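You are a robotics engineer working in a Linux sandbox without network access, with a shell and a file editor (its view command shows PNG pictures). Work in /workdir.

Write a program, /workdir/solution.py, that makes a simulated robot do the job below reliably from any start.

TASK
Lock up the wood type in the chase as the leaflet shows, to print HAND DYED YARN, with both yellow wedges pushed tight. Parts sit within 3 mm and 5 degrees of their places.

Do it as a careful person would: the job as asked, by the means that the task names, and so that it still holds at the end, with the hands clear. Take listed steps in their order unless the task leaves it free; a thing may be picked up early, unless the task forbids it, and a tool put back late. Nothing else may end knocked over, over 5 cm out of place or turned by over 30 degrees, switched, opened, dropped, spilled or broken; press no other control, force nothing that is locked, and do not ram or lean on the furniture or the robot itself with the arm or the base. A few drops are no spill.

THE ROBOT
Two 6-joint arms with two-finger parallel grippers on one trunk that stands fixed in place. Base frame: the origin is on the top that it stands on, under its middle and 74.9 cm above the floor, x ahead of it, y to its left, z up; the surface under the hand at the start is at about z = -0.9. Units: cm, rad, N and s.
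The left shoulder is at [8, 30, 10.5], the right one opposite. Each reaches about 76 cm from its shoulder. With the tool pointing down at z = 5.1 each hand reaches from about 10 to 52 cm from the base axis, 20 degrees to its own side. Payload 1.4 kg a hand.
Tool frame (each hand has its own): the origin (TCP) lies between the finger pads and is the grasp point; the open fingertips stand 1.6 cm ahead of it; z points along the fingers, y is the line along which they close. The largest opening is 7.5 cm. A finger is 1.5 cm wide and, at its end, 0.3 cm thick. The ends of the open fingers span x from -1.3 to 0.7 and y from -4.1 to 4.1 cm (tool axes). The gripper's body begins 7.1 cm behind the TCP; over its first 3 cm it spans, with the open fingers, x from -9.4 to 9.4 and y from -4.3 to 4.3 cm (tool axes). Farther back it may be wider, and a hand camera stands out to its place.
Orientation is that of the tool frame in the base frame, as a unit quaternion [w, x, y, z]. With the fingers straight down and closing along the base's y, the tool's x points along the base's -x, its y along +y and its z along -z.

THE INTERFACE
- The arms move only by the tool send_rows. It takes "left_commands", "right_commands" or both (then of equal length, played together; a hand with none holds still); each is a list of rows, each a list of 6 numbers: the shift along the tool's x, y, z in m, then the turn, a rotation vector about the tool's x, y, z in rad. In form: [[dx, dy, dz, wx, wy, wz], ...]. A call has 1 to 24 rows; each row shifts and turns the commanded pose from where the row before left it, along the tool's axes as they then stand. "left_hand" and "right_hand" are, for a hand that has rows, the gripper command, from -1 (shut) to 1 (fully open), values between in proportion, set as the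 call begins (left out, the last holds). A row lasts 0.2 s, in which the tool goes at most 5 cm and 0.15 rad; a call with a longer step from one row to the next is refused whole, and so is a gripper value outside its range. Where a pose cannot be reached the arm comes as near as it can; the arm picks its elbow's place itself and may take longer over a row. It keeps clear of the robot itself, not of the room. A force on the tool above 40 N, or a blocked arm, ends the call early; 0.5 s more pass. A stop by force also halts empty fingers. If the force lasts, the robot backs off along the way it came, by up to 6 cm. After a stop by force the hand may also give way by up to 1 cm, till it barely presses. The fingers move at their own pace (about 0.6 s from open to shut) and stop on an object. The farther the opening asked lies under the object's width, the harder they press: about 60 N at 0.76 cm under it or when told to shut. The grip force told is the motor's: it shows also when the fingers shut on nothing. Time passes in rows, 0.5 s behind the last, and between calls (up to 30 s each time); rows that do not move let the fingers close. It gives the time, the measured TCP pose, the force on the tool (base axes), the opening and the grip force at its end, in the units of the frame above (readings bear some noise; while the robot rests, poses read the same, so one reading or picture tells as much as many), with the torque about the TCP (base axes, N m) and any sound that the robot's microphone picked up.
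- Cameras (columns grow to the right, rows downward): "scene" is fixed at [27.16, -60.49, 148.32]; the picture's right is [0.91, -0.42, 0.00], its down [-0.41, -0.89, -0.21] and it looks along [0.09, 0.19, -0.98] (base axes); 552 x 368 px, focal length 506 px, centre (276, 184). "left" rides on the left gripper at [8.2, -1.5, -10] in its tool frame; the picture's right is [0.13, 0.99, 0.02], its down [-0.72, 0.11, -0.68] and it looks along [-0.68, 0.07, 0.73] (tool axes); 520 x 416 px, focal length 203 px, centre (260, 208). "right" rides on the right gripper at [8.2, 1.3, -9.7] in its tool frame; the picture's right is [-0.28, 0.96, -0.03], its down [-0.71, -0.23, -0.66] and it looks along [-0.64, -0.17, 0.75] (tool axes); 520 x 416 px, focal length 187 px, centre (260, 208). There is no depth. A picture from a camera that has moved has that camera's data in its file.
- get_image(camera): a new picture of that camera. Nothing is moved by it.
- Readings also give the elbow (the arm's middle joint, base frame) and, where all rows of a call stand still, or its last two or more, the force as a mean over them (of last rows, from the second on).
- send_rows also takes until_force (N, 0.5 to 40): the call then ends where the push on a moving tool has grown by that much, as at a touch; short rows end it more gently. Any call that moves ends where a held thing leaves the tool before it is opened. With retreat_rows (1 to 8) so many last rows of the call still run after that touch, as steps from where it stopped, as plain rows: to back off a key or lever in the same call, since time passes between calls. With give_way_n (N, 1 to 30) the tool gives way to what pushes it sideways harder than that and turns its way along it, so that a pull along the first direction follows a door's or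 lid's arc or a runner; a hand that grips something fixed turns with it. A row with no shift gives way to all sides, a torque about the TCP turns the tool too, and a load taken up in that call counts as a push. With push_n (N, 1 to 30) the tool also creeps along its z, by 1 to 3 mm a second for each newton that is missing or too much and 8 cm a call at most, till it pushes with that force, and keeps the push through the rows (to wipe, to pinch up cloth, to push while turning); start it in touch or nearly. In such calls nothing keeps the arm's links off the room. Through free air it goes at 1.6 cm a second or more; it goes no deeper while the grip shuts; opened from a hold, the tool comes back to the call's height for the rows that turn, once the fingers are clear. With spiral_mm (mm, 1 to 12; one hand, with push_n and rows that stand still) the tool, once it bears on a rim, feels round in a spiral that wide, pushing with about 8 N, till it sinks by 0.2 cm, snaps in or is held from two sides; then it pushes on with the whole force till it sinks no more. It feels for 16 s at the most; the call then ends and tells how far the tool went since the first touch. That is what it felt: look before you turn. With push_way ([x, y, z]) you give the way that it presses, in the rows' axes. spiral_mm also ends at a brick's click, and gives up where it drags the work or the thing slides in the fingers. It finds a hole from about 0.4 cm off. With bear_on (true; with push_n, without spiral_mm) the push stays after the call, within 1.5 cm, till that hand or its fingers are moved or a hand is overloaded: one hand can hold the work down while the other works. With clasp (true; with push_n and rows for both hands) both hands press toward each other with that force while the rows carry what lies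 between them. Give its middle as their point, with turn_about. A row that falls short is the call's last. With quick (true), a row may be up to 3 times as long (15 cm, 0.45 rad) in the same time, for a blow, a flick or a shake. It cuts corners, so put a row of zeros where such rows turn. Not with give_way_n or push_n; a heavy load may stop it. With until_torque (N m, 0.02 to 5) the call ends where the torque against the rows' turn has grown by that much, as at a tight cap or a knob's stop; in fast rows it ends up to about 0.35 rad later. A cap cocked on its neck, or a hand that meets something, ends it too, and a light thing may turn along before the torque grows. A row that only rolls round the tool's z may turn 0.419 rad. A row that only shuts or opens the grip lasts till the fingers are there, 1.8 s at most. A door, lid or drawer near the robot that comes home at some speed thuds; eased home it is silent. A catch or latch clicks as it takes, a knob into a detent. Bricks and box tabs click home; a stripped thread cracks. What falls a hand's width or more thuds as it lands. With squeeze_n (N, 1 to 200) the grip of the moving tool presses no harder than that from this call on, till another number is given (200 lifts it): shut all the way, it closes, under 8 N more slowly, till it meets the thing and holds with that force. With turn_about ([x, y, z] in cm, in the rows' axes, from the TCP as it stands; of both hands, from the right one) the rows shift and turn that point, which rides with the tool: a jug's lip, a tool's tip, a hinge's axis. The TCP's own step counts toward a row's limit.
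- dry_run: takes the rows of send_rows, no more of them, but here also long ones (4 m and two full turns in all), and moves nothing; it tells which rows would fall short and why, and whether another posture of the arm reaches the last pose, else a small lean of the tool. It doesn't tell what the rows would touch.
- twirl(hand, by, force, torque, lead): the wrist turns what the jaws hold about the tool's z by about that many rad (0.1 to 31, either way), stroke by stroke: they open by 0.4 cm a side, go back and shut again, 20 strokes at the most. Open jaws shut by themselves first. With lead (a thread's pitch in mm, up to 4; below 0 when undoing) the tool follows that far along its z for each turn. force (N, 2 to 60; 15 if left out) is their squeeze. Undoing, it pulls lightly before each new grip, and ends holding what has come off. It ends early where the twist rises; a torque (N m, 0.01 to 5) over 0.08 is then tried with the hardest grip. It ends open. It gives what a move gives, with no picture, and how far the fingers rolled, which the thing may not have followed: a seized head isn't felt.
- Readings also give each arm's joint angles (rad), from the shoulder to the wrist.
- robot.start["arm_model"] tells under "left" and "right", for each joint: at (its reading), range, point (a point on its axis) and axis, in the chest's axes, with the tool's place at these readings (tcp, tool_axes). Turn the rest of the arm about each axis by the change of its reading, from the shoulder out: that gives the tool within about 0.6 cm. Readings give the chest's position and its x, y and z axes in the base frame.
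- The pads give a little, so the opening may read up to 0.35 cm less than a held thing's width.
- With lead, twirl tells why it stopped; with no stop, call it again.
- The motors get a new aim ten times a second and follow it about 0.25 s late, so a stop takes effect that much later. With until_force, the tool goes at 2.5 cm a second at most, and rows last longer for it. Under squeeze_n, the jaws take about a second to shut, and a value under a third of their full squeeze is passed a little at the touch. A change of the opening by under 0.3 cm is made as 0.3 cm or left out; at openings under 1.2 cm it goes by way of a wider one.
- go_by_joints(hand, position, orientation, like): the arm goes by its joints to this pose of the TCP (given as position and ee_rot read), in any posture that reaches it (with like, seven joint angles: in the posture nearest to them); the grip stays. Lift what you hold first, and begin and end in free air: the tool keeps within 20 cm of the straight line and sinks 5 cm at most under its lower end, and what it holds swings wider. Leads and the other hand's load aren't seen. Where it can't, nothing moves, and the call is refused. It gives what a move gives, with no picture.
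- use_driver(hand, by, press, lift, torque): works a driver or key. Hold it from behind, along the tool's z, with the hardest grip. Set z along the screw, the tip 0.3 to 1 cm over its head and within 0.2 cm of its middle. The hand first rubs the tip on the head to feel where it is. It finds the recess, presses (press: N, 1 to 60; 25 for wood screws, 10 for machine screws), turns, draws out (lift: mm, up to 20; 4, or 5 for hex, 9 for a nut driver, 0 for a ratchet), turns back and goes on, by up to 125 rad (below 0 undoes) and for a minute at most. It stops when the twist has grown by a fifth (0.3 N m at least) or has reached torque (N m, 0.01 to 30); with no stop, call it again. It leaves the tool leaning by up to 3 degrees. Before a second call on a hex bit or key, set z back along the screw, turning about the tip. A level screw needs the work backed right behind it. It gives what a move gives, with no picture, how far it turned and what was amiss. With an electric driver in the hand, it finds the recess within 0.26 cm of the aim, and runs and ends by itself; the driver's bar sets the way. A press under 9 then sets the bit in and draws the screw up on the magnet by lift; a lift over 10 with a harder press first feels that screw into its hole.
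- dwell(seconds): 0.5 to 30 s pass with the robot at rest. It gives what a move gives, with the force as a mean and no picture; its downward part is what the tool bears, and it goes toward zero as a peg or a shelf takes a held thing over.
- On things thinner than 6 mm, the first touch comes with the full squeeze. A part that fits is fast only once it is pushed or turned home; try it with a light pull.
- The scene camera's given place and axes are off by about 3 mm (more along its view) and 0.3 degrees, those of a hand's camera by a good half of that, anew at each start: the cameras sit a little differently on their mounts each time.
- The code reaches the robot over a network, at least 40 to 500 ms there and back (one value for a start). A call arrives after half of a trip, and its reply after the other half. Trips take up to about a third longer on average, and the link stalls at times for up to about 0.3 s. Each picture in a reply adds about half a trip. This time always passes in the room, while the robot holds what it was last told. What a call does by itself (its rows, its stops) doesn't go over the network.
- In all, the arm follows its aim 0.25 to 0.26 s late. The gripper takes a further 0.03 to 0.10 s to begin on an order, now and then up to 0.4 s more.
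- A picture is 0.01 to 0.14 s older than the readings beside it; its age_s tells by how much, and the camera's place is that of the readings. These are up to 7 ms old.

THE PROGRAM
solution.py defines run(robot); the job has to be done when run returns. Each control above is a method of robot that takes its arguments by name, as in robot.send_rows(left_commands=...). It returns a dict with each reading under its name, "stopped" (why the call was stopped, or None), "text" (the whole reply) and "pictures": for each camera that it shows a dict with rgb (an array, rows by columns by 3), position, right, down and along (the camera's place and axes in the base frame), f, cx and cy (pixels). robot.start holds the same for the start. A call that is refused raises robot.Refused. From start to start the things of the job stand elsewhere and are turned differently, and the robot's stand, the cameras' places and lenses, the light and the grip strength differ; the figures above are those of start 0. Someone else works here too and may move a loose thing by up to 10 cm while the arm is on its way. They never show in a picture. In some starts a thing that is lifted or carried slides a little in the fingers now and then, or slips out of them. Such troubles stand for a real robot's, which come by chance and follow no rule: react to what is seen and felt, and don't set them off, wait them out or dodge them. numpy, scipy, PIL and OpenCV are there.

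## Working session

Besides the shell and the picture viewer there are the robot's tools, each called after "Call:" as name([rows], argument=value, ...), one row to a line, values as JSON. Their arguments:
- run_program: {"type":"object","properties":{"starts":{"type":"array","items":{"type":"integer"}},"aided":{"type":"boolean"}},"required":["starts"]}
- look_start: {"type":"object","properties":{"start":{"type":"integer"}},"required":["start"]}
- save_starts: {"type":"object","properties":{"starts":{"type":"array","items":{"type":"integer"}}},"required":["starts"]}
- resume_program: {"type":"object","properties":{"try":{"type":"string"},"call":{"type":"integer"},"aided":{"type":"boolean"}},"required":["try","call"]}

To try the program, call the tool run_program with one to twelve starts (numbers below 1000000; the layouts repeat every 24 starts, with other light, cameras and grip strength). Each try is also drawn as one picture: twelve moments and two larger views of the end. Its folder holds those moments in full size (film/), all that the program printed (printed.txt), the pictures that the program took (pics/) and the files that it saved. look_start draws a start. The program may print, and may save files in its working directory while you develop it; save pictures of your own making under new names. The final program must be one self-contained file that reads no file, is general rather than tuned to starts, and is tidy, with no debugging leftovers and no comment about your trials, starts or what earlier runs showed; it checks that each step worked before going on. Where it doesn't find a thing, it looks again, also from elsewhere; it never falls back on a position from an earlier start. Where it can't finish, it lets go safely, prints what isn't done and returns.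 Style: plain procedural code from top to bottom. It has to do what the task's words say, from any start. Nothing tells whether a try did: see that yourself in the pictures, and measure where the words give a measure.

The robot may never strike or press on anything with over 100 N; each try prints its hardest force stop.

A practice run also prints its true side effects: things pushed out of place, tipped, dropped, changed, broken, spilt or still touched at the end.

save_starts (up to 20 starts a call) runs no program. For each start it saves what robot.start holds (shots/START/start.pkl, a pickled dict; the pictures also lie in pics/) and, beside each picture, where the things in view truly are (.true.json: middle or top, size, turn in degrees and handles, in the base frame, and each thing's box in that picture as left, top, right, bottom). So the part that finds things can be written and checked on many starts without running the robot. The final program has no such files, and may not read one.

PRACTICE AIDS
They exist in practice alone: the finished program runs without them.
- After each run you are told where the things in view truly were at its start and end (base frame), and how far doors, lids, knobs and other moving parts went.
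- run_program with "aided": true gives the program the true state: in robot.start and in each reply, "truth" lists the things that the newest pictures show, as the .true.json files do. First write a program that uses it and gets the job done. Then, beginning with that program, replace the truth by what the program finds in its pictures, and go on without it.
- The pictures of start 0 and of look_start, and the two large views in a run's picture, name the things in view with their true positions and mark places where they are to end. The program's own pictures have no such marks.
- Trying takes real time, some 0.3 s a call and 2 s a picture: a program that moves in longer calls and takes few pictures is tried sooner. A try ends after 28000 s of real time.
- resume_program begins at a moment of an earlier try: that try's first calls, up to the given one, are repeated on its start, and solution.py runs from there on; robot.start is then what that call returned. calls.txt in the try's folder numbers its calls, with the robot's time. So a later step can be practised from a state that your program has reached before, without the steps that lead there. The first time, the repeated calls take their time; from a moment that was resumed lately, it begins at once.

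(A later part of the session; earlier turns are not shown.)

```bash
cd /workdir && cat src/p8*.py
```

```text
# ---------------------------------------------------------------- planning how to carry a part

HOVER = 4.5


def in_chase(spot):
    """The frame on the chase's floor for a spot given in the chase, at nominal size."""
    size = job.x[SIZE]
    return thing_frame(job.chase) @ shift(0, 0, FLOOR * size) @ at_spot(np.multiply(spot, [size, size, 1]))


def forme():
    """The chase and what lies in it."""
    return [job.chase] + [thing for thing in job.things if job.x[thing.slot[3]]]


def grip_widths(thing, holds):
    """How wide a part is between the fingers. A hold is the tool's frame in the part's."""
    outline = thing.shape.outline * job.x[SIZE]
    across = np.interp(holds[..., 0, 3] - 0.3, outline[:2, 0], (outline[:1:-1] - outline[:2])[:, 1])
    return np.where(abs(holds[..., 0, 1]) > 0.7, np.ptp(outline[:, 0]), across)


def ways_to_hold(thing):
    """The holds for a part and how awkward each is."""
    outline = thing.shape.outline * job.x[SIZE]
    stick = thing.kind in FAMILIES[1]
    yaw, along, tilt, lean = lattice(np.arange(0, 6, np.pi if stick else np.pi / 2),
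                                     spread(4, 1) * 0.22 * outline.max() if stick else [-0.6, -0.2, 0, 0.6],
                                     np.arange(-4, 7) * 0.12, [0, 0.1, -0.1, 0.22, -0.22, 0.36, -0.36, 0.5, -0.5]).T
    spine = (outline[:2] + outline[:1:-1]) / 2
    axis = at_spot([*spine.mean(0), np.arctan2(*(spine[1] - spine[0])[::-1])])
    holds = axis @ spin(2, yaw) @ shift(along) @ spin(0, lean) @ DOWN @ spin(1, -tilt) @ shift(0, 0, -0.9)
    tips = 0.85 if thing.kind == "wedge" else 0.9 * job.x[SIZE] if "taper" in thing.kind else 0.6
    holds[:, 2, 3] += (tips + 0.65 * np.cos(tilt) * np.cos(lean) + 0.45 * abs(np.sin(tilt))
                       + abs(np.sin(lean)) * (grip_widths(thing, holds) / 2 + 0.4))
    costs = 3 * tilt ** 2 + 8 * abs(lean) + (0.06 if stick else 0.8) * along ** 2
    deep = holds[:, 2, 3] + 1.5 * holds[:, 2, 2] + abs(np.sin(lean)) * grip_widths(thing, holds) / 2 < thing.shape.top * job.x[SIZE] - 0.2
    return holds[deep], costs[deep]


def strain(arm, thing, tools, gaps):
    """How awkward it is to bring the open fingers down round a part to each tool frame; infinite if impossible."""
    q = joints_for(arm, tools)
    costs = np.full(len(q), np.inf)
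    gaps = np.round(np.broadcast_to(gaps, len(q)) * 5) / 5
    for gap in np.unique(gaps[slack(q) > 0.03]):
        chosen = (slack(q) > 0.03) & (gaps == gap)
        above = reachable(arm, shift(0, 0, HOVER) @ tools[chosen])
        room = np.minimum(clearance(arm, q[chosen], gap, [thing]), clearance(arm, np.nan_to_num(above), gap, [thing]))
        costs[chosen] = np.interp(np.where(slack(above) > 0, room, -1), [-0.05, 0.1, 0.3, 0.55], [12, 6, 1.5, 0], np.inf)
    return costs + np.interp(slack(q), [0.03, 0.1, 0.25], [2, 0.5, 0])


def tried_before(tools):
    """An extra cost for tool frames like those at which something has gone wrong."""
    return sum(2 * np.exp(-abs((tools - failed) * [1, 1, 1, 0.3]).sum((1, 2)) / 2) for failed in job.failed)


def landing(step, thing, holds):
    """For each hold, the frames by which the part goes down near its place, with room for the fingers."""
    none = np.zeros(len(holds))
    if thing.kind == "wedge":
        wall = np.sign(wrap(step.spot[2], np.pi / 2))
        back = spin(2, none - wall * HALF_TAPER) @ shift(-6.2, -0.5 * wall) @ spin(2, wall * HALF_TAPER)
        moves = [shift(0, 0, 0.4) @ back, shift(0, 0, -0.15) @ back]
    elif "taper" in thing.kind:
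        away = 1 if thing.kind == "dark taper" else -1
        corner = shift(*thing.shape.outline[0 if away > 0 else 3] * job.x[SIZE])
        swung = corner @ spin(2, away * 1.05 / (holds[:, 0, 3] - corner[0, 3])) @ inverse(corner)
        moves = [shift(x, away * y, z) @ swung for x, y, z in
                 ((0.9, 0.6, 1.65), (0.9, -0.1, 1.65), (0.9, 0.05, 0.25), (-0.1, 0.1, 0.15), (0, 0.1, -0.15))]
    else:
        crosswise = abs(holds[:, 0, 1]) > 0.7
        moves = [shift(np.where(crosswise, 1.3, free), -np.where(crosswise, free, 1.3), z)
                 for free, z in ((0.55, 0.4), (-0.25, 0.15), (-0.15, -0.15))]
    return in_chase(step.spot) @ np.stack(moves, 1)


def ways_round(thing, holds):
    """The holds, and for a part that is the same both ways round, those with the part turned."""
    return spin(2, np.arange(0, 6, thing.shape.period))[:, None] @ holds


def placing_strain(arm, step, thing, holds):
    frames = landing(step, thing, holds)
    rest = frames[:, 2 if "taper" in thing.kind else 0]
    rest[:, 2, 3] = in_chase(step.spot)[2, 3]
    costs = strain(arm, thing, rest @ holds, grip_widths(thing, holds) + release_room(thing))
    suited = abs(holds[:, 2, 1]) < 0.17
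    if thing.kind == "wedge":
        suited &= abs(holds[:, 0, 1]) > 0.7
    if thing.kind in FAMILIES[1]:
        suited &= abs(holds[:, 0, 3] - 0.8 * ("taper" in thing.kind)) < (2.6 if "taper" in thing.kind else 3.6)
    return np.where(suited, costs, np.inf)


def release_room(thing):
    return 0.5 if "taper" in thing.kind else 0.8


def free_frames(thing):
    """Frames on the bare table, among the other things, at which a part can be put down, and their costs."""
    size = job.x[SIZE]
    corners = cv2.convexHull(np.float32(job.ground))
    spots = job.chance.uniform([*np.min(job.ground, 0), -np.pi], [*np.max(job.ground, 0), np.pi], (5000, 3))
    spots = spots[[cv2.pointPolygonTest(corners, spot[:2], True) > length(thing.shape.outline).max() - 2 for spot in spots]]
    frames = shift(0, 0, job.x[LEVEL]) @ at_spot(spots)
    rim = np.c_[thing.shape.edges[::3, :2] * size, np.full(len(thing.shape.edges[::3]), 1.6)]
    frames = frames[room_around(apply(frames, rim), 0, [thing]).min(1) > 1.55]
    aside = abs(spot_of(inverse(shape_frame(job.chase)) @ frames)[:, :2]) - OUTSIDE / 2
    frames = frames[aside.max(1) > 0][:350]
    detour = cdist(frames[:, :2, 3], [thing_frame(thing)[:2, 3], thing_frame(job.chase)[:2, 3]]).sum(1)
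    return frames, 0.03 * detour + 3 * sum(length(frames[:, :2, 3] - failed[:2, 3]) < 6 for failed in job.failed)


def best_of_each_way(holds, costs):
    """The cheapest hold for each way that the hand can face."""
    facing = np.round(np.arctan2(holds[:, 1, 1], holds[:, 0, 1]) / (np.pi / 2)) % 4
    best = [np.where(facing == way, costs, np.inf).argmin() for way in np.unique(facing[np.isfinite(costs)])]
    return [(holds[i], costs[i]) for i in best]


def onward_costs(step, thing, frames):
    """What it would cost to get a part into its place from each of the frames."""
    holds, awkward = ways_to_hold(thing)
    holds, awkward = holds[awkward < 1.2], awkward[awkward < 1.2]
    onward = 12 + 0.3 * length(frames[:, :2, 3] - job.x[job.chase.slot[:2]])
    for arm in job.arms:
        for hold, cost in best_of_each_way(holds, awkward + placing_strain(arm, step, thing, holds)):
            for turned in ways_round(thing, hold)[:, 0]:
                onward = np.minimum(onward, cost + strain(arm, thing, frames @ turned, grip_widths(thing, hold) + 1.5))
    return onward


def plan_pick(step, thing):
    """The cost, arm and hold for taking a part to its place, or first to where it is easier to take, and how
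    awkward its easiest grip is."""
    holds, awkward = ways_to_hold(thing)
    picks, plans = [], []
    for arm in job.arms:
        costs = awkward + strain(arm, thing, thing_frame(thing) @ holds, grip_widths(thing, holds) + 1.5)
        costs += 2 * tried_before(thing_frame(thing) @ holds)
        picks += [(arm, hold, cost) for hold, cost in best_of_each_way(holds, costs) if cost < 9]
        fair = np.flatnonzero(costs < 9)
        for turned in ways_round(thing, holds[fair]) if len(fair) else []:
            total = costs[fair] + 0.7 * awkward[fair] + placing_strain(arm, step, thing, turned) + 0.3 * (not arm.at_work)
            plans.append((total.min(), arm, holds[fair[total.argmin()]]))
    if all(cost > 4.5 for cost, _, _ in plans):
        frames, costs = free_frames(thing)
        costs = costs + onward_costs(step, thing, frames)
        for arm, hold, cost in picks:
            total = cost + 2 + costs + strain(arm, thing, frames @ hold, grip_widths(thing, hold) + 1.5)
            plans.append((total.min(initial=np.inf), arm, hold))
    easiest = min((cost for _, _, cost in picks), default=np.inf)
    return *min(plans, key=lambda plan: plan[0], default=(np.inf, None, None)), easiest


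# ---------------------------------------------------------------- taking up and setting down

def hold_of(thing):
    return inverse(thing_frame(thing)) @ tool_frame(thing.holder)


def rise(arm, height):
    glide(arm, shift(0, 0, height) @ tool_frame(arm), 1.0, within=np.inf)


def descend(arm, tool, within=None, short=0.45):
    """Goes down to a tool frame; something is amiss if the tool stops more than short above it."""
    left = glide(arm, tool, 0.7 if within else 0.4, within)
    note("descend", left)
    if left[2] < -short:
        job.failed.append(tool)
        raise Trouble("something is in the way down")


def take_up(arm, thing, hold):
    width, planned = grip_widths(thing, hold), thing_frame(thing) @ hold
    gaps = np.minimum(width + np.array([3, 2.2, 1.5]), 7.4)
    costs = strain(arm, thing, np.array([planned] * 3), gaps + [0.8, 0.6, 0]) + [0, 0.2, 0.6]
    travel(arm, reachable(arm, shift(0, 0, HOVER) @ planned), gaps[costs.argmin()])
    for height in (2.2, 0):
        look(arm)
        if height and thing.seen < job.looks - 1:
            job.failed.append(planned)
            thing.misses = 9
            raise Trouble(f"the {thing.kind} is not where it was")
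        tool = thing_frame(thing) @ hold
        if length((tool - planned)[:3, 3]) > 1.2 or length((tool - planned)[:3, 1]) > 0.2:
            raise Trouble(f"the {thing.kind} has moved")
        descend(arm, shift(0, 0, height) @ tool, 0.2)
    send(arm, [arm.aim] * 5, 0, squeeze_n=35)
    note("grip", thing.kind, float(width), arm.gap)
    if not -0.55 < arm.gap - width < 0.35 + 2 * abs(hold[2, 1]):
        job.failed.append(planned)
        thing.empty_grips += arm.gap < 0.4
        set_gap(arm, max(arm.gap, width) + 1)
        loosen(thing, 0.7, 0.2)
        raise Trouble(f"the fingers have missed the {thing.kind}")
    reached = inverse(thing_frame(thing)) @ tool_frame(arm)
    closing = unit(hold[:3, 1] * [1, 1, 0])
    settled = hold @ spin(1, np.arcsin(hold[:3, 0] @ reached[:3, 2]))
    settled[:3, 3] = reached[:3, 3] - closing * (closing @ (reached - hold)[:3, 3])
    arm.held, thing.holder, thing.grip = thing, arm, inverse(settled)
    job.x[thing.slot] = 0
    reset_doubt(thing, np.zeros(6))
    rise(arm, HOVER)


def lay(thing, spot):
    """Counts a part as lying at a spot, on the table or on the chase's floor."""
    inside = (abs(spot_of(inverse(shape_frame(job.chase)) @ at_spot(spot))[:2]) < INSIDE / 2).all()
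    job.x[thing.slot] = [*spot, FLOOR * job.x[SIZE] * inside, 0, 0]
    thing.shape = (SHAPES_IN_CHASE if inside else SHAPES)[thing.kind]


def let_go(thing):
    lay(thing, spot_of(thing_frame(thing)))
    reset_doubt(thing, [0.3, 0.3, 0.3 / length(thing.shape.outline).max(), 0, 0, 0])
    thing.holder.held = thing.holder = None


def set_down(thing, way_down, in_place):
    """Sets a held part down, by its place or on the table. way_down gives the part's frames for a hold."""
    arm = thing.holder

    def tools(height=None):
        frames = way_down(hold_of(thing))
        if height is not None:
            frames[:, 2, 3] = frames[-1, 2, 3] + height
        return frames @ hold_of(thing)

    travel(arm, reachable(arm, tools(HOVER)[0]))
    for _ in range(2):
        check_hold(look(arm), thing)
        descend(arm, tools(2.9)[0], 0.15)
    if in_place and max(other.seen for other in forme()) < job.looks - 2:
        job.chase.misses = 9
        raise Trouble("the chase does not show")
    first, *rest = tools()
    descend(arm, first, 0.2 if in_place else None, 0.45 if in_place else 1.6)
    for tool in rest:
        descend(arm, tool, None, 0.75 if in_place else 2.2)
    send(arm, [arm.q] * 2)
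    set_gap(arm, max(arm.gap, grip_widths(thing, hold_of(thing))) + (release_room(thing) if in_place else 1.5))
    let_go(thing)
    rise(arm, HOVER)


def deliver(step, thing):
    """Sets a held part down by its place if this hold allows it, or else where a better hold can be had."""
    arm = thing.holder
    holds = ways_round(thing, hold_of(thing))[:, 0]
    direct = placing_strain(arm, step, thing, holds) + (np.inf if step.landings > 1 else 0)
    note("deliver", direct)
    if direct.min() > 4:
        frames, costs = free_frames(thing)
        costs = costs + onward_costs(step, thing, frames) + strain(arm, thing, frames @ holds[0], arm.gap + 1.5)
        if costs.min(initial=np.inf) + 2 * step.fetches - 2 < direct.min():
            note("relay", spot_of(frames[costs.argmin()]), costs.min())
            set_down(thing, lambda hold: shift(0, 0, [0.5, -0.15]) @ frames[costs.argmin()], False)
            return
    if np.isinf(direct.min()):
        raise Trouble(f"there is nowhere to put the {thing.kind} down")
    step.landings += 1
    turn = spin(2, np.pi * direct.argmin())
    set_down(thing, lambda hold: landing(step, thing, turn @ hold[None])[0] @ turn, True)


SHUT_CORNERS = np.vstack([lattice([-0.45, 0.7], [-0.28, 0.28], [1.55]), lattice([-3.1, 0.7], [-0.9, 0.9], [-1.7])])


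def remoteness(points):
    """How far points on the table are from where an arm can work at ease."""
    reach = abs(cdist(points[:, :2], [arm.base[:2, 3] for arm in job.arms]) - 41).min(1)
    room = np.min([distance_to(planes, points + [0, 0, 2]) for planes in job.fixtures], 0)
    return np.maximum(reach - 19, 0) + np.maximum(8 - room, 0)


def hook_costs(arm, thing, choices):
    """For each choice of how to hook the shut fingers over a part's top edge: the cost, tool frame and move."""
    around, beyond, slant, far, yaw, lean, roll = choices.T
    frame, top, rows = thing_frame(thing), thing.shape.top * job.x[SIZE], np.arange(len(choices))
    outline, side, share = footprint(thing.kind, spot_of(frame)), around.astype(int), around % 1
    edges, inward = (np.roll(outline, -1, 0) - outline)[side], np.arctan2(*-outward(outline)[side].T[::-1])
    hooks = shift(*(outline[side] + edges * share[:, None]).T, frame[2, 3] + top) @ spin(2, inward)
    out, ways, walls = (frame - arm.base)[:2, 3], spin(2, inward + slant)[:, :3, 0], prism(outline, 0, 1)[:4]
    tools = spin(2, np.arctan2(out[1], out[0]) + yaw - inward) @ spin(1, -lean) @ spin(2, roll) @ DOWN
    corners = apply(tools, SHUT_CORNERS)
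    inside = corners[..., :1] - corners[rows, corners[..., 2].argmin(1), None, :1] - beyond[:, None, None]
    tip, other = lattice(range(4), range(8)).astype(int).T
    rises = (corners[:, other] - corners[:, tip]) / np.maximum(inside[:, other] - inside[:, tip], 1e-3)
    crossings = corners[:, tip] - rises * inside[:, tip]
    lowest = rows, np.where((inside[:, tip] < 0) & (inside[:, other] > 0), crossings, 99)[..., 2].argmin(1)
    tools, slope, moves = hooks @ shift(*-crossings[lowest].T) @ tools, rises[lowest][:, 2], ways * far[:, None]
    footing = (-(hooks[:, :, 3] @ walls.T - 0.01) / np.maximum(ways @ walls[:, :3].T, 1e-6)).min(1) / top
    gain = remoteness(frame[None, :3, 3]) - remoteness(frame[:3, 3] + moves)
    costs = (np.interp(footing, [0.6, 1, 1.3], [6, 1, 0], np.inf) + np.interp(beyond, [0.3, 0.9], [2, 0])
             + np.interp(length(edges) * (0.5 - abs(share - 0.5)), [0.3, 0.6, 1.2], [4, 1, 0], np.inf)
             + np.interp(slope * np.cos(slant), [0.1, 0.25, 0.4], [5, 1, 0], np.inf) + tried_before(tools)
             + np.interp(slope, [0.55, 1], [0, 4], None, np.inf) + np.interp(gain, [-6, 0, 2, 6], [20, 6, 2.5, 0]))
    return np.where(slack(joints_for(arm, tools)) > 0.03, costs, np.inf), tools, moves


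def plan_drag(thing):
    """For a part that is hard to grip where it lies: the cost, the arm, the frame of its fingers hooked over
    the part, and the move that makes the part easier to take."""
    low, high = np.array([[0, 0.3, -1.1, 2, -0.7, 0, -2.1], [3.999, 1.2, 1.1, 6, 0.7, 1.25, 2.1]])
    rim = apply(thing_frame(thing), load_balls(thing)[:, :3]) + [0, 0, 0.8]
    plans = []
    for arm in job.arms:
        choices = job.chance.uniform(low, high, (30000, 7))
        for stray in (0.12, 0.06, 0.03, 0):
            costs, tools, moves = hook_costs(arm, thing, choices)
            fair = np.argsort(costs)[:1500]
            costs, tools, moves = costs[fair], tools[fair], moves[fair]
            room = room_around(rim + np.linspace(moves / 4, moves, 4)[:, :, None], 0.4, [thing]).min(2)
            costs += (np.interp(room.min(0), [-1, 0, 0.8], [12, 1.5, 0]) + np.interp(room[-1], [0, 2], [1.5, 0])
                      + strain(arm, thing, tools, 0) + strain(arm, thing, shift(*moves.T) @ tools, 0))
            plans.append((costs.min(), arm, tools[costs.argmin()], moves[costs.argmin()]))
            best = choices[fair[np.argsort(costs)[:40]]]
            choices = np.clip(job.chance.normal(np.tile(best, (100, 1)), stray * (high - low)), low, high)
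        note("drag plan", arm.name, costs.min(), best[0]) if np.isfinite(costs.min()) else 0
    return min(plans, key=lambda plan: plan[0])


def drag(arm, tool, move, thing):
    """Draws a part over the table by its top edge."""
    hooked = inverse(thing_frame(thing)) @ tool
    job.failed.append(tool)
    travel(arm, reachable(arm, shift(0, 0, 3) @ tool), 0)
    for height in (1.5, 0.5):
        look(arm)
        tool = thing_frame(thing) @ hooked
        descend(arm, shift(0, 0, height) @ tool, 0.2, np.inf)
    left = glide(arm, tool, 0.3, force=(0, 0, -1.5))
    note("hooked", thing.seen == job.looks, left)
    lever = complex(*(apply(tool, TIP)[0, :2] - job.x[thing.slot[:2]]))
    loosen(thing, 1.5, 0.3)
    left = glide(arm, shift(*move) @ tool, 0.5, force=(0, 0, -1.5))
    note("dragged", left)
    pull = 0.85 * complex(*move[:2])
    turn = (lever.conjugate() * pull).imag / (abs(lever) ** 2 + 20)
    pull += lever * (1 - np.exp(1j * turn))
    job.x[thing.slot[:3]] += pull.real, pull.imag, turn
    rise(arm, HOVER)
    check_on(arm, thing)
```

```bash
cd /workdir && cat src/p9*.py; cat dev/tail.py dev/build.py; python dev/build.py dev
```

```text
# ---------------------------------------------------------------- pushing parts home

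SNUG, TIGHT = 4, 16  # the forces on the wedges


def off_place(step, thing):
    """How far a part is from a step's place, along the chase's axes: x, y and yaw."""
    off = spot_of(inverse(in_chase([*step.spot[:2], 0])) @ thing_frame(thing))
    return np.r_[off[:2], wrap(off[2] - step.spot[2], thing.shape.period)]


def plan_push(thing, way, distance, run_up):
    """The arm and the frame of its shut fingers as they touch a part, to push it one way over the table."""
    frame = thing_frame(thing)
    corners = footprint(thing.kind, spot_of(frame))
    side = (outward(corners) @ way).argmin()
    inward, ends = -outward(corners)[side], corners[[side, (side + 1) % 4]]
    half = length(ends[1] - ends[0]) / 2
    face = shift(*ends.mean(0), frame[2, 3]) @ spin(2, np.arctan2(inward[1], inward[0]))
    yaw, lean, tilt, aside, height = lattice(np.arange(8) * np.pi / 4, [-0.3, -0.15, 0, 0.15, 0.3, 0.45, 0.6],
                                             spread(0.5, 0.17), spread(2, 1) * max(0.25, 0.22 * half),
                                             [0.55, 0.95, 1.35] if "taper" in thing.kind else [0.55]).T
    tools = spin(1, -lean) @ spin(0, tilt) @ spin(2, yaw) @ DOWN @ shift(0, 0, -1.5)
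    points = apply(tools, SHUT_BALLS[:, :3])
    lift = height * job.x[SIZE] - (points[..., 2] - SHUT_BALLS[:, 3]).min(1)
    heights, fronts = points[..., 2] + lift[:, None], points[..., 0] + SHUT_BALLS[:, 3]
    lead, tip_lead = (np.where(heights < top, fronts, -9).max(1) for top in (thing.shape.top * job.x[SIZE], height[:, None] + 0.65))
    tools = face @ shift(-lead, aside, lift) @ tools
    awkward = (3 * np.maximum(lead - tip_lead, 0) + 5 * (height - 0.55) ** 2 + 2 * lean ** 2 + 3 * tilt ** 2 + 1.2 * abs(np.sin(2 * yaw))
               + 2 * (aside / max(half, 1)) ** 2 + tried_before(tools))
    plans = []
    for arm in job.arms:
        costs = awkward + strain(arm, None, shift(*(-run_up * way)) @ tools, 0) + 2 * (not arm.at_work)
        fair = np.argsort(costs)[:150]
        costs = costs[fair] + 0.5 * strain(arm, thing, shift(*(distance * way)) @ tools[fair], 0)
        plans.append((costs.min(), arm, tools[fair[costs.argmin()]]))
        note("push plan", arm.name, costs.min(), np.c_[yaw, lean, tilt, aside][fair[costs.argmin()]]) if np.isfinite(costs.min()) else 0
    cost, arm, tool = min(plans, key=lambda plan: plan[0])
    if not np.isfinite(cost):
        raise Trouble(f"the fingers find no room beside the {thing.kind}")
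    return arm, tool


def get_behind(thing, way, distance):
    """Brings shut fingers down behind a part. Returns the arm and its tool's frame where it will touch."""
    run_up = 0.3 if "taper" in thing.kind else 0.55
    arm, tool = plan_push(thing, way, distance, run_up)
    beside = inverse(thing_frame(thing)) @ tool
    travel(arm, reachable(arm, shift(*(-run_up * way), 2.8) @ tool), 0)
    look(arm)
    tool = thing_frame(thing) @ beside
    descend(arm, shift(*(-run_up * way), 2.2) @ tool, 0.15)
    glide(arm, shift(*(-run_up * way)) @ tool, within=0.25)
    return arm, tool


def back_off(arm, way):
    tool = shift(*(-0.4 * way)) @ tool_frame(arm)
    glide(arm, shift(0, 0, [0, HOVER]) @ tool, within=np.inf)


def push_home(step, axis):
    """Pushes a part to the left wall (axis 0) or to the head (axis 1), and a little the other way too."""
    homeward = (thing_frame(job.chase)[:2, :2] * [-1, 1]).T
    way, distance = homeward[axis], max((off_place(step, step.thing)[:2] * [1, -1])[axis], 0)
    arm, tool = get_behind(step.thing, way, distance)
    left = glide(arm, [tool, shift(*((distance + 0.7) * way + 0.35 * homeward[1 - axis])) @ tool], 0.35)
    note("pushed", axis, distance, left)
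    back_off(arm, way)
    closed = off_place(step, step.thing) * [1 - axis, axis, 0.8]
    job.x[step.thing.slot[:3]] -= thing_frame(job.chase)[:3, :3] @ closed
    loosen(step.thing, 0.2 + 0.2 * distance, 0.2 / length(step.thing.shape.outline).max())
    check_on(arm, step.thing)


def press(arm, line, way, force):
    """Presses the fingertips with a force (x, y, z), keeping them on the line that runs one way through a tool
    frame. Returns how far along it they are."""
    off = (apply(tool_frame(arm), TIP) - apply(line, TIP))[0]
    astray = off - (off @ way) * way
    q = reachable(arm, shift(*(off - astray)) @ line)
    lead = leverage(arm, q, force - 0.25 * length(force) * np.tanh(astray / 0.5))
    aim = q + arm.bias + lead + FRICTION_LAG * np.tanh(lead * STIFFNESS / length(force) / 10) / 2
    send(arm, [*np.linspace(arm.aim, aim, 4)[1:], aim])
    return (apply(tool_frame(arm), TIP) - apply(line, TIP))[0] @ way


def relax(arm):
    send(arm, np.linspace(arm.aim, arm.q, 5)[1:])


def drive_wedge(step):
    """Pushes a wedge along its wall until it goes no farther under the step's force, bearing down on it so that
    it does not climb."""
    place, wedge = in_chase(step.spot), step.thing
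    way = place[:3, 0]
    arm, tool = get_behind(wedge, way[:2], max((place - thing_frame(wedge))[:3, 3] @ way, 0))
    home = shift(*((place - thing_frame(wedge)) @ [-2.15, 0, 0, 1])[:2]) @ tool
    glide(arm, [tool, shift(*(0.4 * way)) @ home], 0.4)
    for force in [*np.arange(3, step.force, 2.5), step.force]:
        along = press(arm, home, way, force * (way - [0, 0, 0.4]))
        note("press", force, along, apply(inverse(place) @ tool_frame(arm), TIP)[0], place[:3, :3].T @ LOG[-1]["r"][arm.name + "_wrist_force"])
        if along > 0.9:
            break
    relax(arm)
    glide(arm, shift(*((along - 0.9) * way)) @ home, 0.4)
    rise(arm, HOVER)
    job.x[wedge.slot[:3]] = spot_of(shift(*(min(along, 0) * way)) @ place)
    reset_doubt(wedge, [0.3, 0.3, 0.04, 0.12, 0.01, 0.04])
    may_have_slid(way * (0.1 + max(along, 0)) * step.force / TIGHT)
    check_on(arm, wedge, 1 + (step.force == TIGHT))


def may_have_slid(move):
    """Allows for the whole forme having been pushed along or turned."""
    for share, turn in ((1, 0), (0, length(move) / 20)):
        change = np.zeros(len(job.x))
        for thing in forme():
            x, y = job.x[thing.slot[:2]] - job.x[job.chase.slot[:2]]
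            change[thing.slot[:3]] = share * move + turn * np.array([-y, x, 1])
        job.cov += np.outer(change, change)


def end_lifts(wedge):
    """How far a wedge's two ends stand above the chase's floor."""
    return apply(inverse(in_chase([0, 0, 0])) @ thing_frame(wedge), lattice([-2.15, 2.15], [0], [0]))[:, 2]


def tamp(wedge):
    """Presses down a wedge that has climbed."""
    top = apply(shape_frame(wedge), lattice([-1, 1], [0], [wedge.shape.top]))[end_lifts(wedge).argmax()]
    yaw, tilt = lattice(spread(3, 0.25), spread(0.6, 0.1)).T
    tools = shift(*top) @ spin(2, yaw) @ DOWN @ spin(1, tilt) @ shift(0, 0, -1.6)
    costs = np.array([strain(arm, wedge, tools, 0) + 3 * abs(tilt) + (not arm.at_work) for arm in job.arms])
    if np.isinf(costs.min()):
        raise Trouble("the wedge's top cannot be reached")
    arm, tool, down = job.arms[costs.min(1).argmin()], tools[costs.min(0).argmin()], np.array([0, 0, -1.0])
    travel(arm, reachable(arm, shift(0, 0, 2.5) @ tool), 0)
    descend(arm, shift(0, 0, 0.5) @ tool, 0.15)
    for force in (3, 8, 14, 20):
        press(arm, tool, down, force * down)
    relax(arm)
    rise(arm, HOVER)
    lay(wedge, job.x[wedge.slot[:3]])


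# ---------------------------------------------------------------- the job

def check_on(arm, thing, count=1):
    """Looks at a part so many times, and from elsewhere if need be. One that does not show is forgotten."""
    before, views = job.looks, [look(arm)]
    while len(views) < (count if thing.seen > before else 4) and views[-1]:
        views.append(look_closely(job.x[thing.slot[:3]], views))
    if thing.seen <= before:
        job.last_seen[thing.kind] = job.x[thing.slot[:2]]
        forget(thing)
        raise Trouble(f"the {thing.kind} is gone")


def find_chase_again():
    """Looks for a chase that may have been moved, with what lies in it."""
    spot, before = job.x[job.chase.slot[:3]], job.looks
    views = list(islice(sweep(spot[:2], 20), 4))
    if job.chase.seen <= before:
        move = at_spot(find_chase([soften(view) for view in views + [scene_view()]], spot, 12)) @ inverse(at_spot(spot))
        note("chase moved", spot_of(move @ at_spot(spot)) - spot)
        for thing in forme():
            job.x[thing.slot[:3]] = spot_of(move @ thing_frame(thing))
            loosen(thing, 0.5, 0.05)
        go_over(views)
    job.chase.misses = 0


def search_for(kind):
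    """Looks for a part of a kind, first round where one was last seen and then all round the chase."""
    family = next(kinds for kinds in FAMILIES if kind in kinds)
    middle = job.x[job.chase.slot[:2]]
    for middle, radius, count in ((job.last_seen.get(kind, middle), 15, 5), (middle, 55, 24)):
        views = list(islice(sweep(middle, radius), count))
        for find in take_stock(views, [family], job.chase)[:3] if views else []:
            if lacking(kind) > 0:
                for _ in range(2):
                    views += filter(None, [look_closely(find.spot, views)])
                take_stock(views[-3:], [family], job.chase)
        go_over(views[-5:])
        if lacking(kind) <= 0:
            return


def leaflet_steps():
    """The parts in the leaflet's order, with their spots in the chase, whose head is at +y."""
    steps = []
    (left, foot), (right, head) = -INSIDE / 2, INSIDE / 2
    y = head
    for line in LINES:
        if line != LINES[0]:
            steps.append(("strip", [left + 6.705, y - STRIP_WIDTH / 2, 0]))
            y -= STRIP_WIDTH
        x = left
        for letter in line:
            steps.append((letter, [x + LETTER_WIDTH[letter] / 2, y - LETTER_LENGTH / 2, 0]))
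            x += LETTER_WIDTH[letter]
        y -= LETTER_LENGTH
    steps += [("dark taper", [x + 1.553, head - 7.475, -np.pi / 2]), ("red taper", [left + 6.68, y - 1.475, 0]),
              ("wedge", [right - 0.86, head - 7.475, np.pi / 2 - HALF_TAPER]),
              ("wedge", [left + 6.68, foot + 0.86, np.pi + HALF_TAPER])]
    return [Record(kind=kind, spot=np.array(spot), thing=None, done=False, force=SNUG, fetches=0, drags=0, landings=0,
                   pushes=[0, 0]) for kind, spot in steps]


def loose_parts(step):
    return [thing for thing in job.things if thing.kind == step.kind
            and not any(thing is other.thing for other in job.steps if other is not step)]


def fetch(step):
    """Takes up the handiest part for a step, or first draws it to where it can be taken."""
    for _ in range(2):
        if not loose_parts(step):
            search_for(step.kind)
    if not loose_parts(step):
        raise GiveUp(f"no {step.kind} is to be seen")
    if any(near_place(step, thing) for thing in loose_parts(step)):
        return
    cost, arm, hold, easiest, thing = min(((*plan_pick(step, thing), thing) for thing in loose_parts(step)), key=lambda plan: plan[0])
    if np.isinf(cost) or easiest > 3.5 + step.drags and remoteness(thing_frame(thing)[None, :3, 3]) > 2:
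        drag_cost, *plan = min(((*plan_drag(thing), thing) for thing in loose_parts(step)), key=lambda plan: plan[0])
        if drag_cost < (np.inf if np.isinf(cost) else easiest + 3):
            note("drag", step.kind, job.x[thing.slot[:3]], easiest, drag_cost, plan[2])
            step.drags += 1
            drag(*plan)
            return
    if np.isinf(cost):
        raise Trouble(f"the {step.kind} cannot be reached")
    note("fetch", step.kind, job.x[thing.slot[:3]], arm.name, cost, "at", hold[:3, 3], "z", hold[:3, 2], "y", hold[:3, 1])
    step.thing, step.fetches, step.landings, step.pushes = thing, step.fetches + 1, 0, [0, 0]
    take_up(arm, thing, hold)


def near_place(step, thing):
    """Whether a part lies in the chase so that pushing will bring it to a step's place."""
    off = off_place(step, thing)
    return job.x[thing.slot[3]] and abs(off[2]) < 0.4 and length(off[:2]) < (7.5 if step.kind == "wedge" else 2.6)


def advance(step):
    """Does the next thing that a step needs. True when it needs nothing more."""
    if step.thing and step.thing.holder:
        arm = step.thing.holder
        deliver(step, step.thing)
        check_on(arm, step.thing)
        return False
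    step.thing = next((thing for thing in loose_parts(step) if near_place(step, thing)), None)
    if step.thing is None:
        note("off", step.kind, "loose")
        fetch(step)
        return False
    off = off_place(step, step.thing)
    note("off", step.kind, off * [1, 1, 57.3], end_lifts(step.thing) if step.kind == "wedge" else "")
    if step.kind == "wedge":
        short = -off[:2] @ spin(2, step.spot[2])[:2, 0]
        if step.pushes[1] < 2 and end_lifts(step.thing).max() > 0.25:
            step.pushes = [0, step.pushes[1] + 1]
            tamp(step.thing)
        elif step.pushes[0] < (3 if short > (0.25 if step.force == TIGHT else 3) else 1):
            drive_wedge(step)
            step.pushes[0] += 1
        else:
            return True
        return False
    gaps = off[:2] * [1, -1] + abs(off[2]) - np.interp(step.pushes, [0, 1, 3, 4], [0.15, 0.22, 0.35, 0.9])
    if gaps.max() > 0:
        step.pushes[gaps.argmax()] += 1
        push_home(step, gaps.argmax())
    return gaps.max() <= 0


def regroup(trouble):
    """After a trouble, gets the hands clear and checks on whatever is in doubt."""
    note("TROUBLE", trouble)
    for arm in job.arms:
        if arm.held and arm.gap < 0.4:
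            thing = arm.held
            let_go(thing)
            loosen(thing, 1.5, 0.3)
            thing.misses = 9
        recover(arm)
        if tool_frame(arm)[2, 3] < job.x[LEVEL] + HOVER + 1:
            rise(arm, job.x[LEVEL] + HOVER + 2.5 - tool_frame(arm)[2, 3])
    if job.chase.misses > 2:
        find_chase_again()
    for thing in job.things:
        if thing.empty_grips > 1:
            job.phantoms.append(footprint(thing.kind, job.x[thing.slot[:3]]))
            forget(thing)
        elif thing.misses > 2 and thing is not job.chase and not any(arm.held for arm in job.arms):
            check_on(max(job.arms, key=lambda arm: arm.at_work), thing)


def carry_out(step):
    trouble = None
    for _ in range(30):
        try:
            if trouble:
                regroup(trouble)
            trouble = None
            step.done = advance(step)
            if step.done:
                return
        except Trouble as new_trouble:
            trouble = new_trouble
    raise GiveUp(trouble or f"the {step.kind} will not go into its place")


def steps_to_do():
    """The steps that are not done, or whose part has since left its place."""
    return [step for step in job.steps
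            if not (step.done and any(thing is step.thing for thing in job.things) and near_place(step, step.thing))]


def lock_up():
    """Puts the parts in, with the wedges snug, and then pushes the wedges tight."""
    for _ in range(2 * len(job.steps)):
        if steps_to_do():
            carry_out(steps_to_do()[0])
        elif job.steps[-1].force < TIGHT:
            for step in job.steps[-2:]:
                step.force, step.done, step.pushes = TIGHT, False, [0, 0]
    for step in job.steps:
        note("end", step.kind, off_place(step, step.thing) * [1, 1, 57.3], end_lifts(step.thing) if step.kind == "wedge" else "")


def put_aside(arm):
    """Sets down on the table what a hand still holds."""
    for _ in range(4):
        try:
            regroup("the job is given up")
            if arm.held:
                frames, costs = free_frames(arm.held)
                frame = frames[(costs + strain(arm, arm.held, frames @ hold_of(arm.held), arm.gap + 1.5)).argmin()]
                set_down(arm.held, lambda hold: shift(0, 0, [0.5, -0.15]) @ frame, False)
            return
        except Trouble:
            continue


def run(robot):
    begin(robot)
    try:
        survey()
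        lock_up()
    except GiveUp as reason:
        print("Giving up:", reason)
    for arm in job.arms:
        if arm.held:
            put_aside(arm)
    park_both()
    if steps_to_do():
        print("Not in place:", ", ".join(step.kind for step in steps_to_do()))


# ======== development only
import pickle, time, traceback
np.set_printoptions(precision=2, suppress=True, linewidth=200, legacy="1.25")
import faulthandler, resource
LOG, NOTES, LIMIT = [], open("notes.txt", "w"), 1350
faulthandler.enable(NOTES)
def note(*a):
    print(f"{len(LOG)} " + " ".join(f"{v:.2f}" if isinstance(v, float) else str(v) for v in a), file=NOTES, flush=True)
class Logged:
    def __init__(s, robot): s.robot, s.start, s.Refused = robot, robot.start, robot.Refused
    def __getattr__(s, name):
        def call(**kw):
            if len(LOG) > LIMIT: raise KeyboardInterrupt("cut off")
            try: r = getattr(s.robot, name)(**kw)
            except s.Refused as e:
                LOG.append(dict(name=name, kw=kw, refused=str(e))); note("REFUSED", name, e); raise
            c = dict(r); c["pictures"] = {k: {**p, "rgb": cv2.imencode(".png", p["rgb"])[1]} for k, p in r.get("pictures", {}).items()}
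            LOG.append(dict(name=name, kw=kw, r=c, x=job.x.copy(), things=[(t.kind, t.slot, thing_frame(t), bool(t.holder)) for t in job.things]))
            if r.get("stopped") or "out of reach" in r["text"]: note("STOP", r["stopped"], r["text"][-420:].replace("\n", " "))
            return r
        return call
SNAPS = {}
def snap():
    import zlib
    keep = [(a.lens, a.window) for a in job.arms]
    for a in job.arms: a.lens = Record(f=a.lens.f, centre=a.lens.centre)
    SNAPS.setdefault(len(LOG), zlib.compress(pickle.dumps({k: v for k, v in vars(job).items() if k not in ("robot", "postures")}), 1))
    for a, k in zip(job.arms, keep): a.lens, a.window = k
plain_advance = advance
def advance(step):
    snap()
    return plain_advance(step)
def restore(robot, blob):
    import zlib, base64
    job.robot, job.chance = robot, np.random.default_rng(0)
    state = pickle.loads(zlib.decompress(base64.b64decode(blob)))
    job.arms = state["arms"]; job.postures = random_postures(); vars(job).update(state)
plain_run = globals().get("run")
def run(robot):
    t0, c0 = time.time(), time.process_time()
    try: (globals().get("main") or plain_run)(Logged(robot))
    except BaseException as e: print("CRASH", repr(e)[:200]); note(traceback.format_exc())
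    finally:
        print("calls", len(LOG), "real %.0f cpu %.0f mem %d" % (time.time() - t0, time.process_time() - c0, resource.getrusage(0).ru_maxrss // 1024))
        pickle.dump((dict(robot.start), LOG), open("log.pkl", "wb")); pickle.dump(SNAPS, open("snaps.pkl", "wb"))
"""build.py [dev|final] [extra dev file]"""
import sys,glob,re
src=''.join(open(f).read() for f in sorted(glob.glob('/workdir/src/p*.py')))
if sys.argv[1]=='final':
    src=''.join(l for l in src.splitlines(True) if not l.lstrip().startswith('note(') and not l.rstrip().endswith('# dev'))
elif sys.argv[1]=='resume':
    import pickle,base64
    S=pickle.load(open(f'/workdir/runs/{sys.argv[2]}/snaps.pkl','rb')); n=max(k for k in S if k<=int(sys.argv[3])); print('call',n)
    src+=open('/workdir/dev/tail.py').read()+f"BLOB = {base64.b64encode(S[n])!r}\ndef main(robot):\n    restore(robot, BLOB)\n    lock_up()\n"+''.join(open(f).read() for f in sys.argv[4:])
else:
    src+=open('/workdir/dev/tail.py').read()+''.join(open(f).read() for f in sys.argv[2:])
compile(src,'solution.py','exec'); open('/workdir/solution.py','w').write(src); print(len(src.splitlines()),'lines')
2177 lines
```

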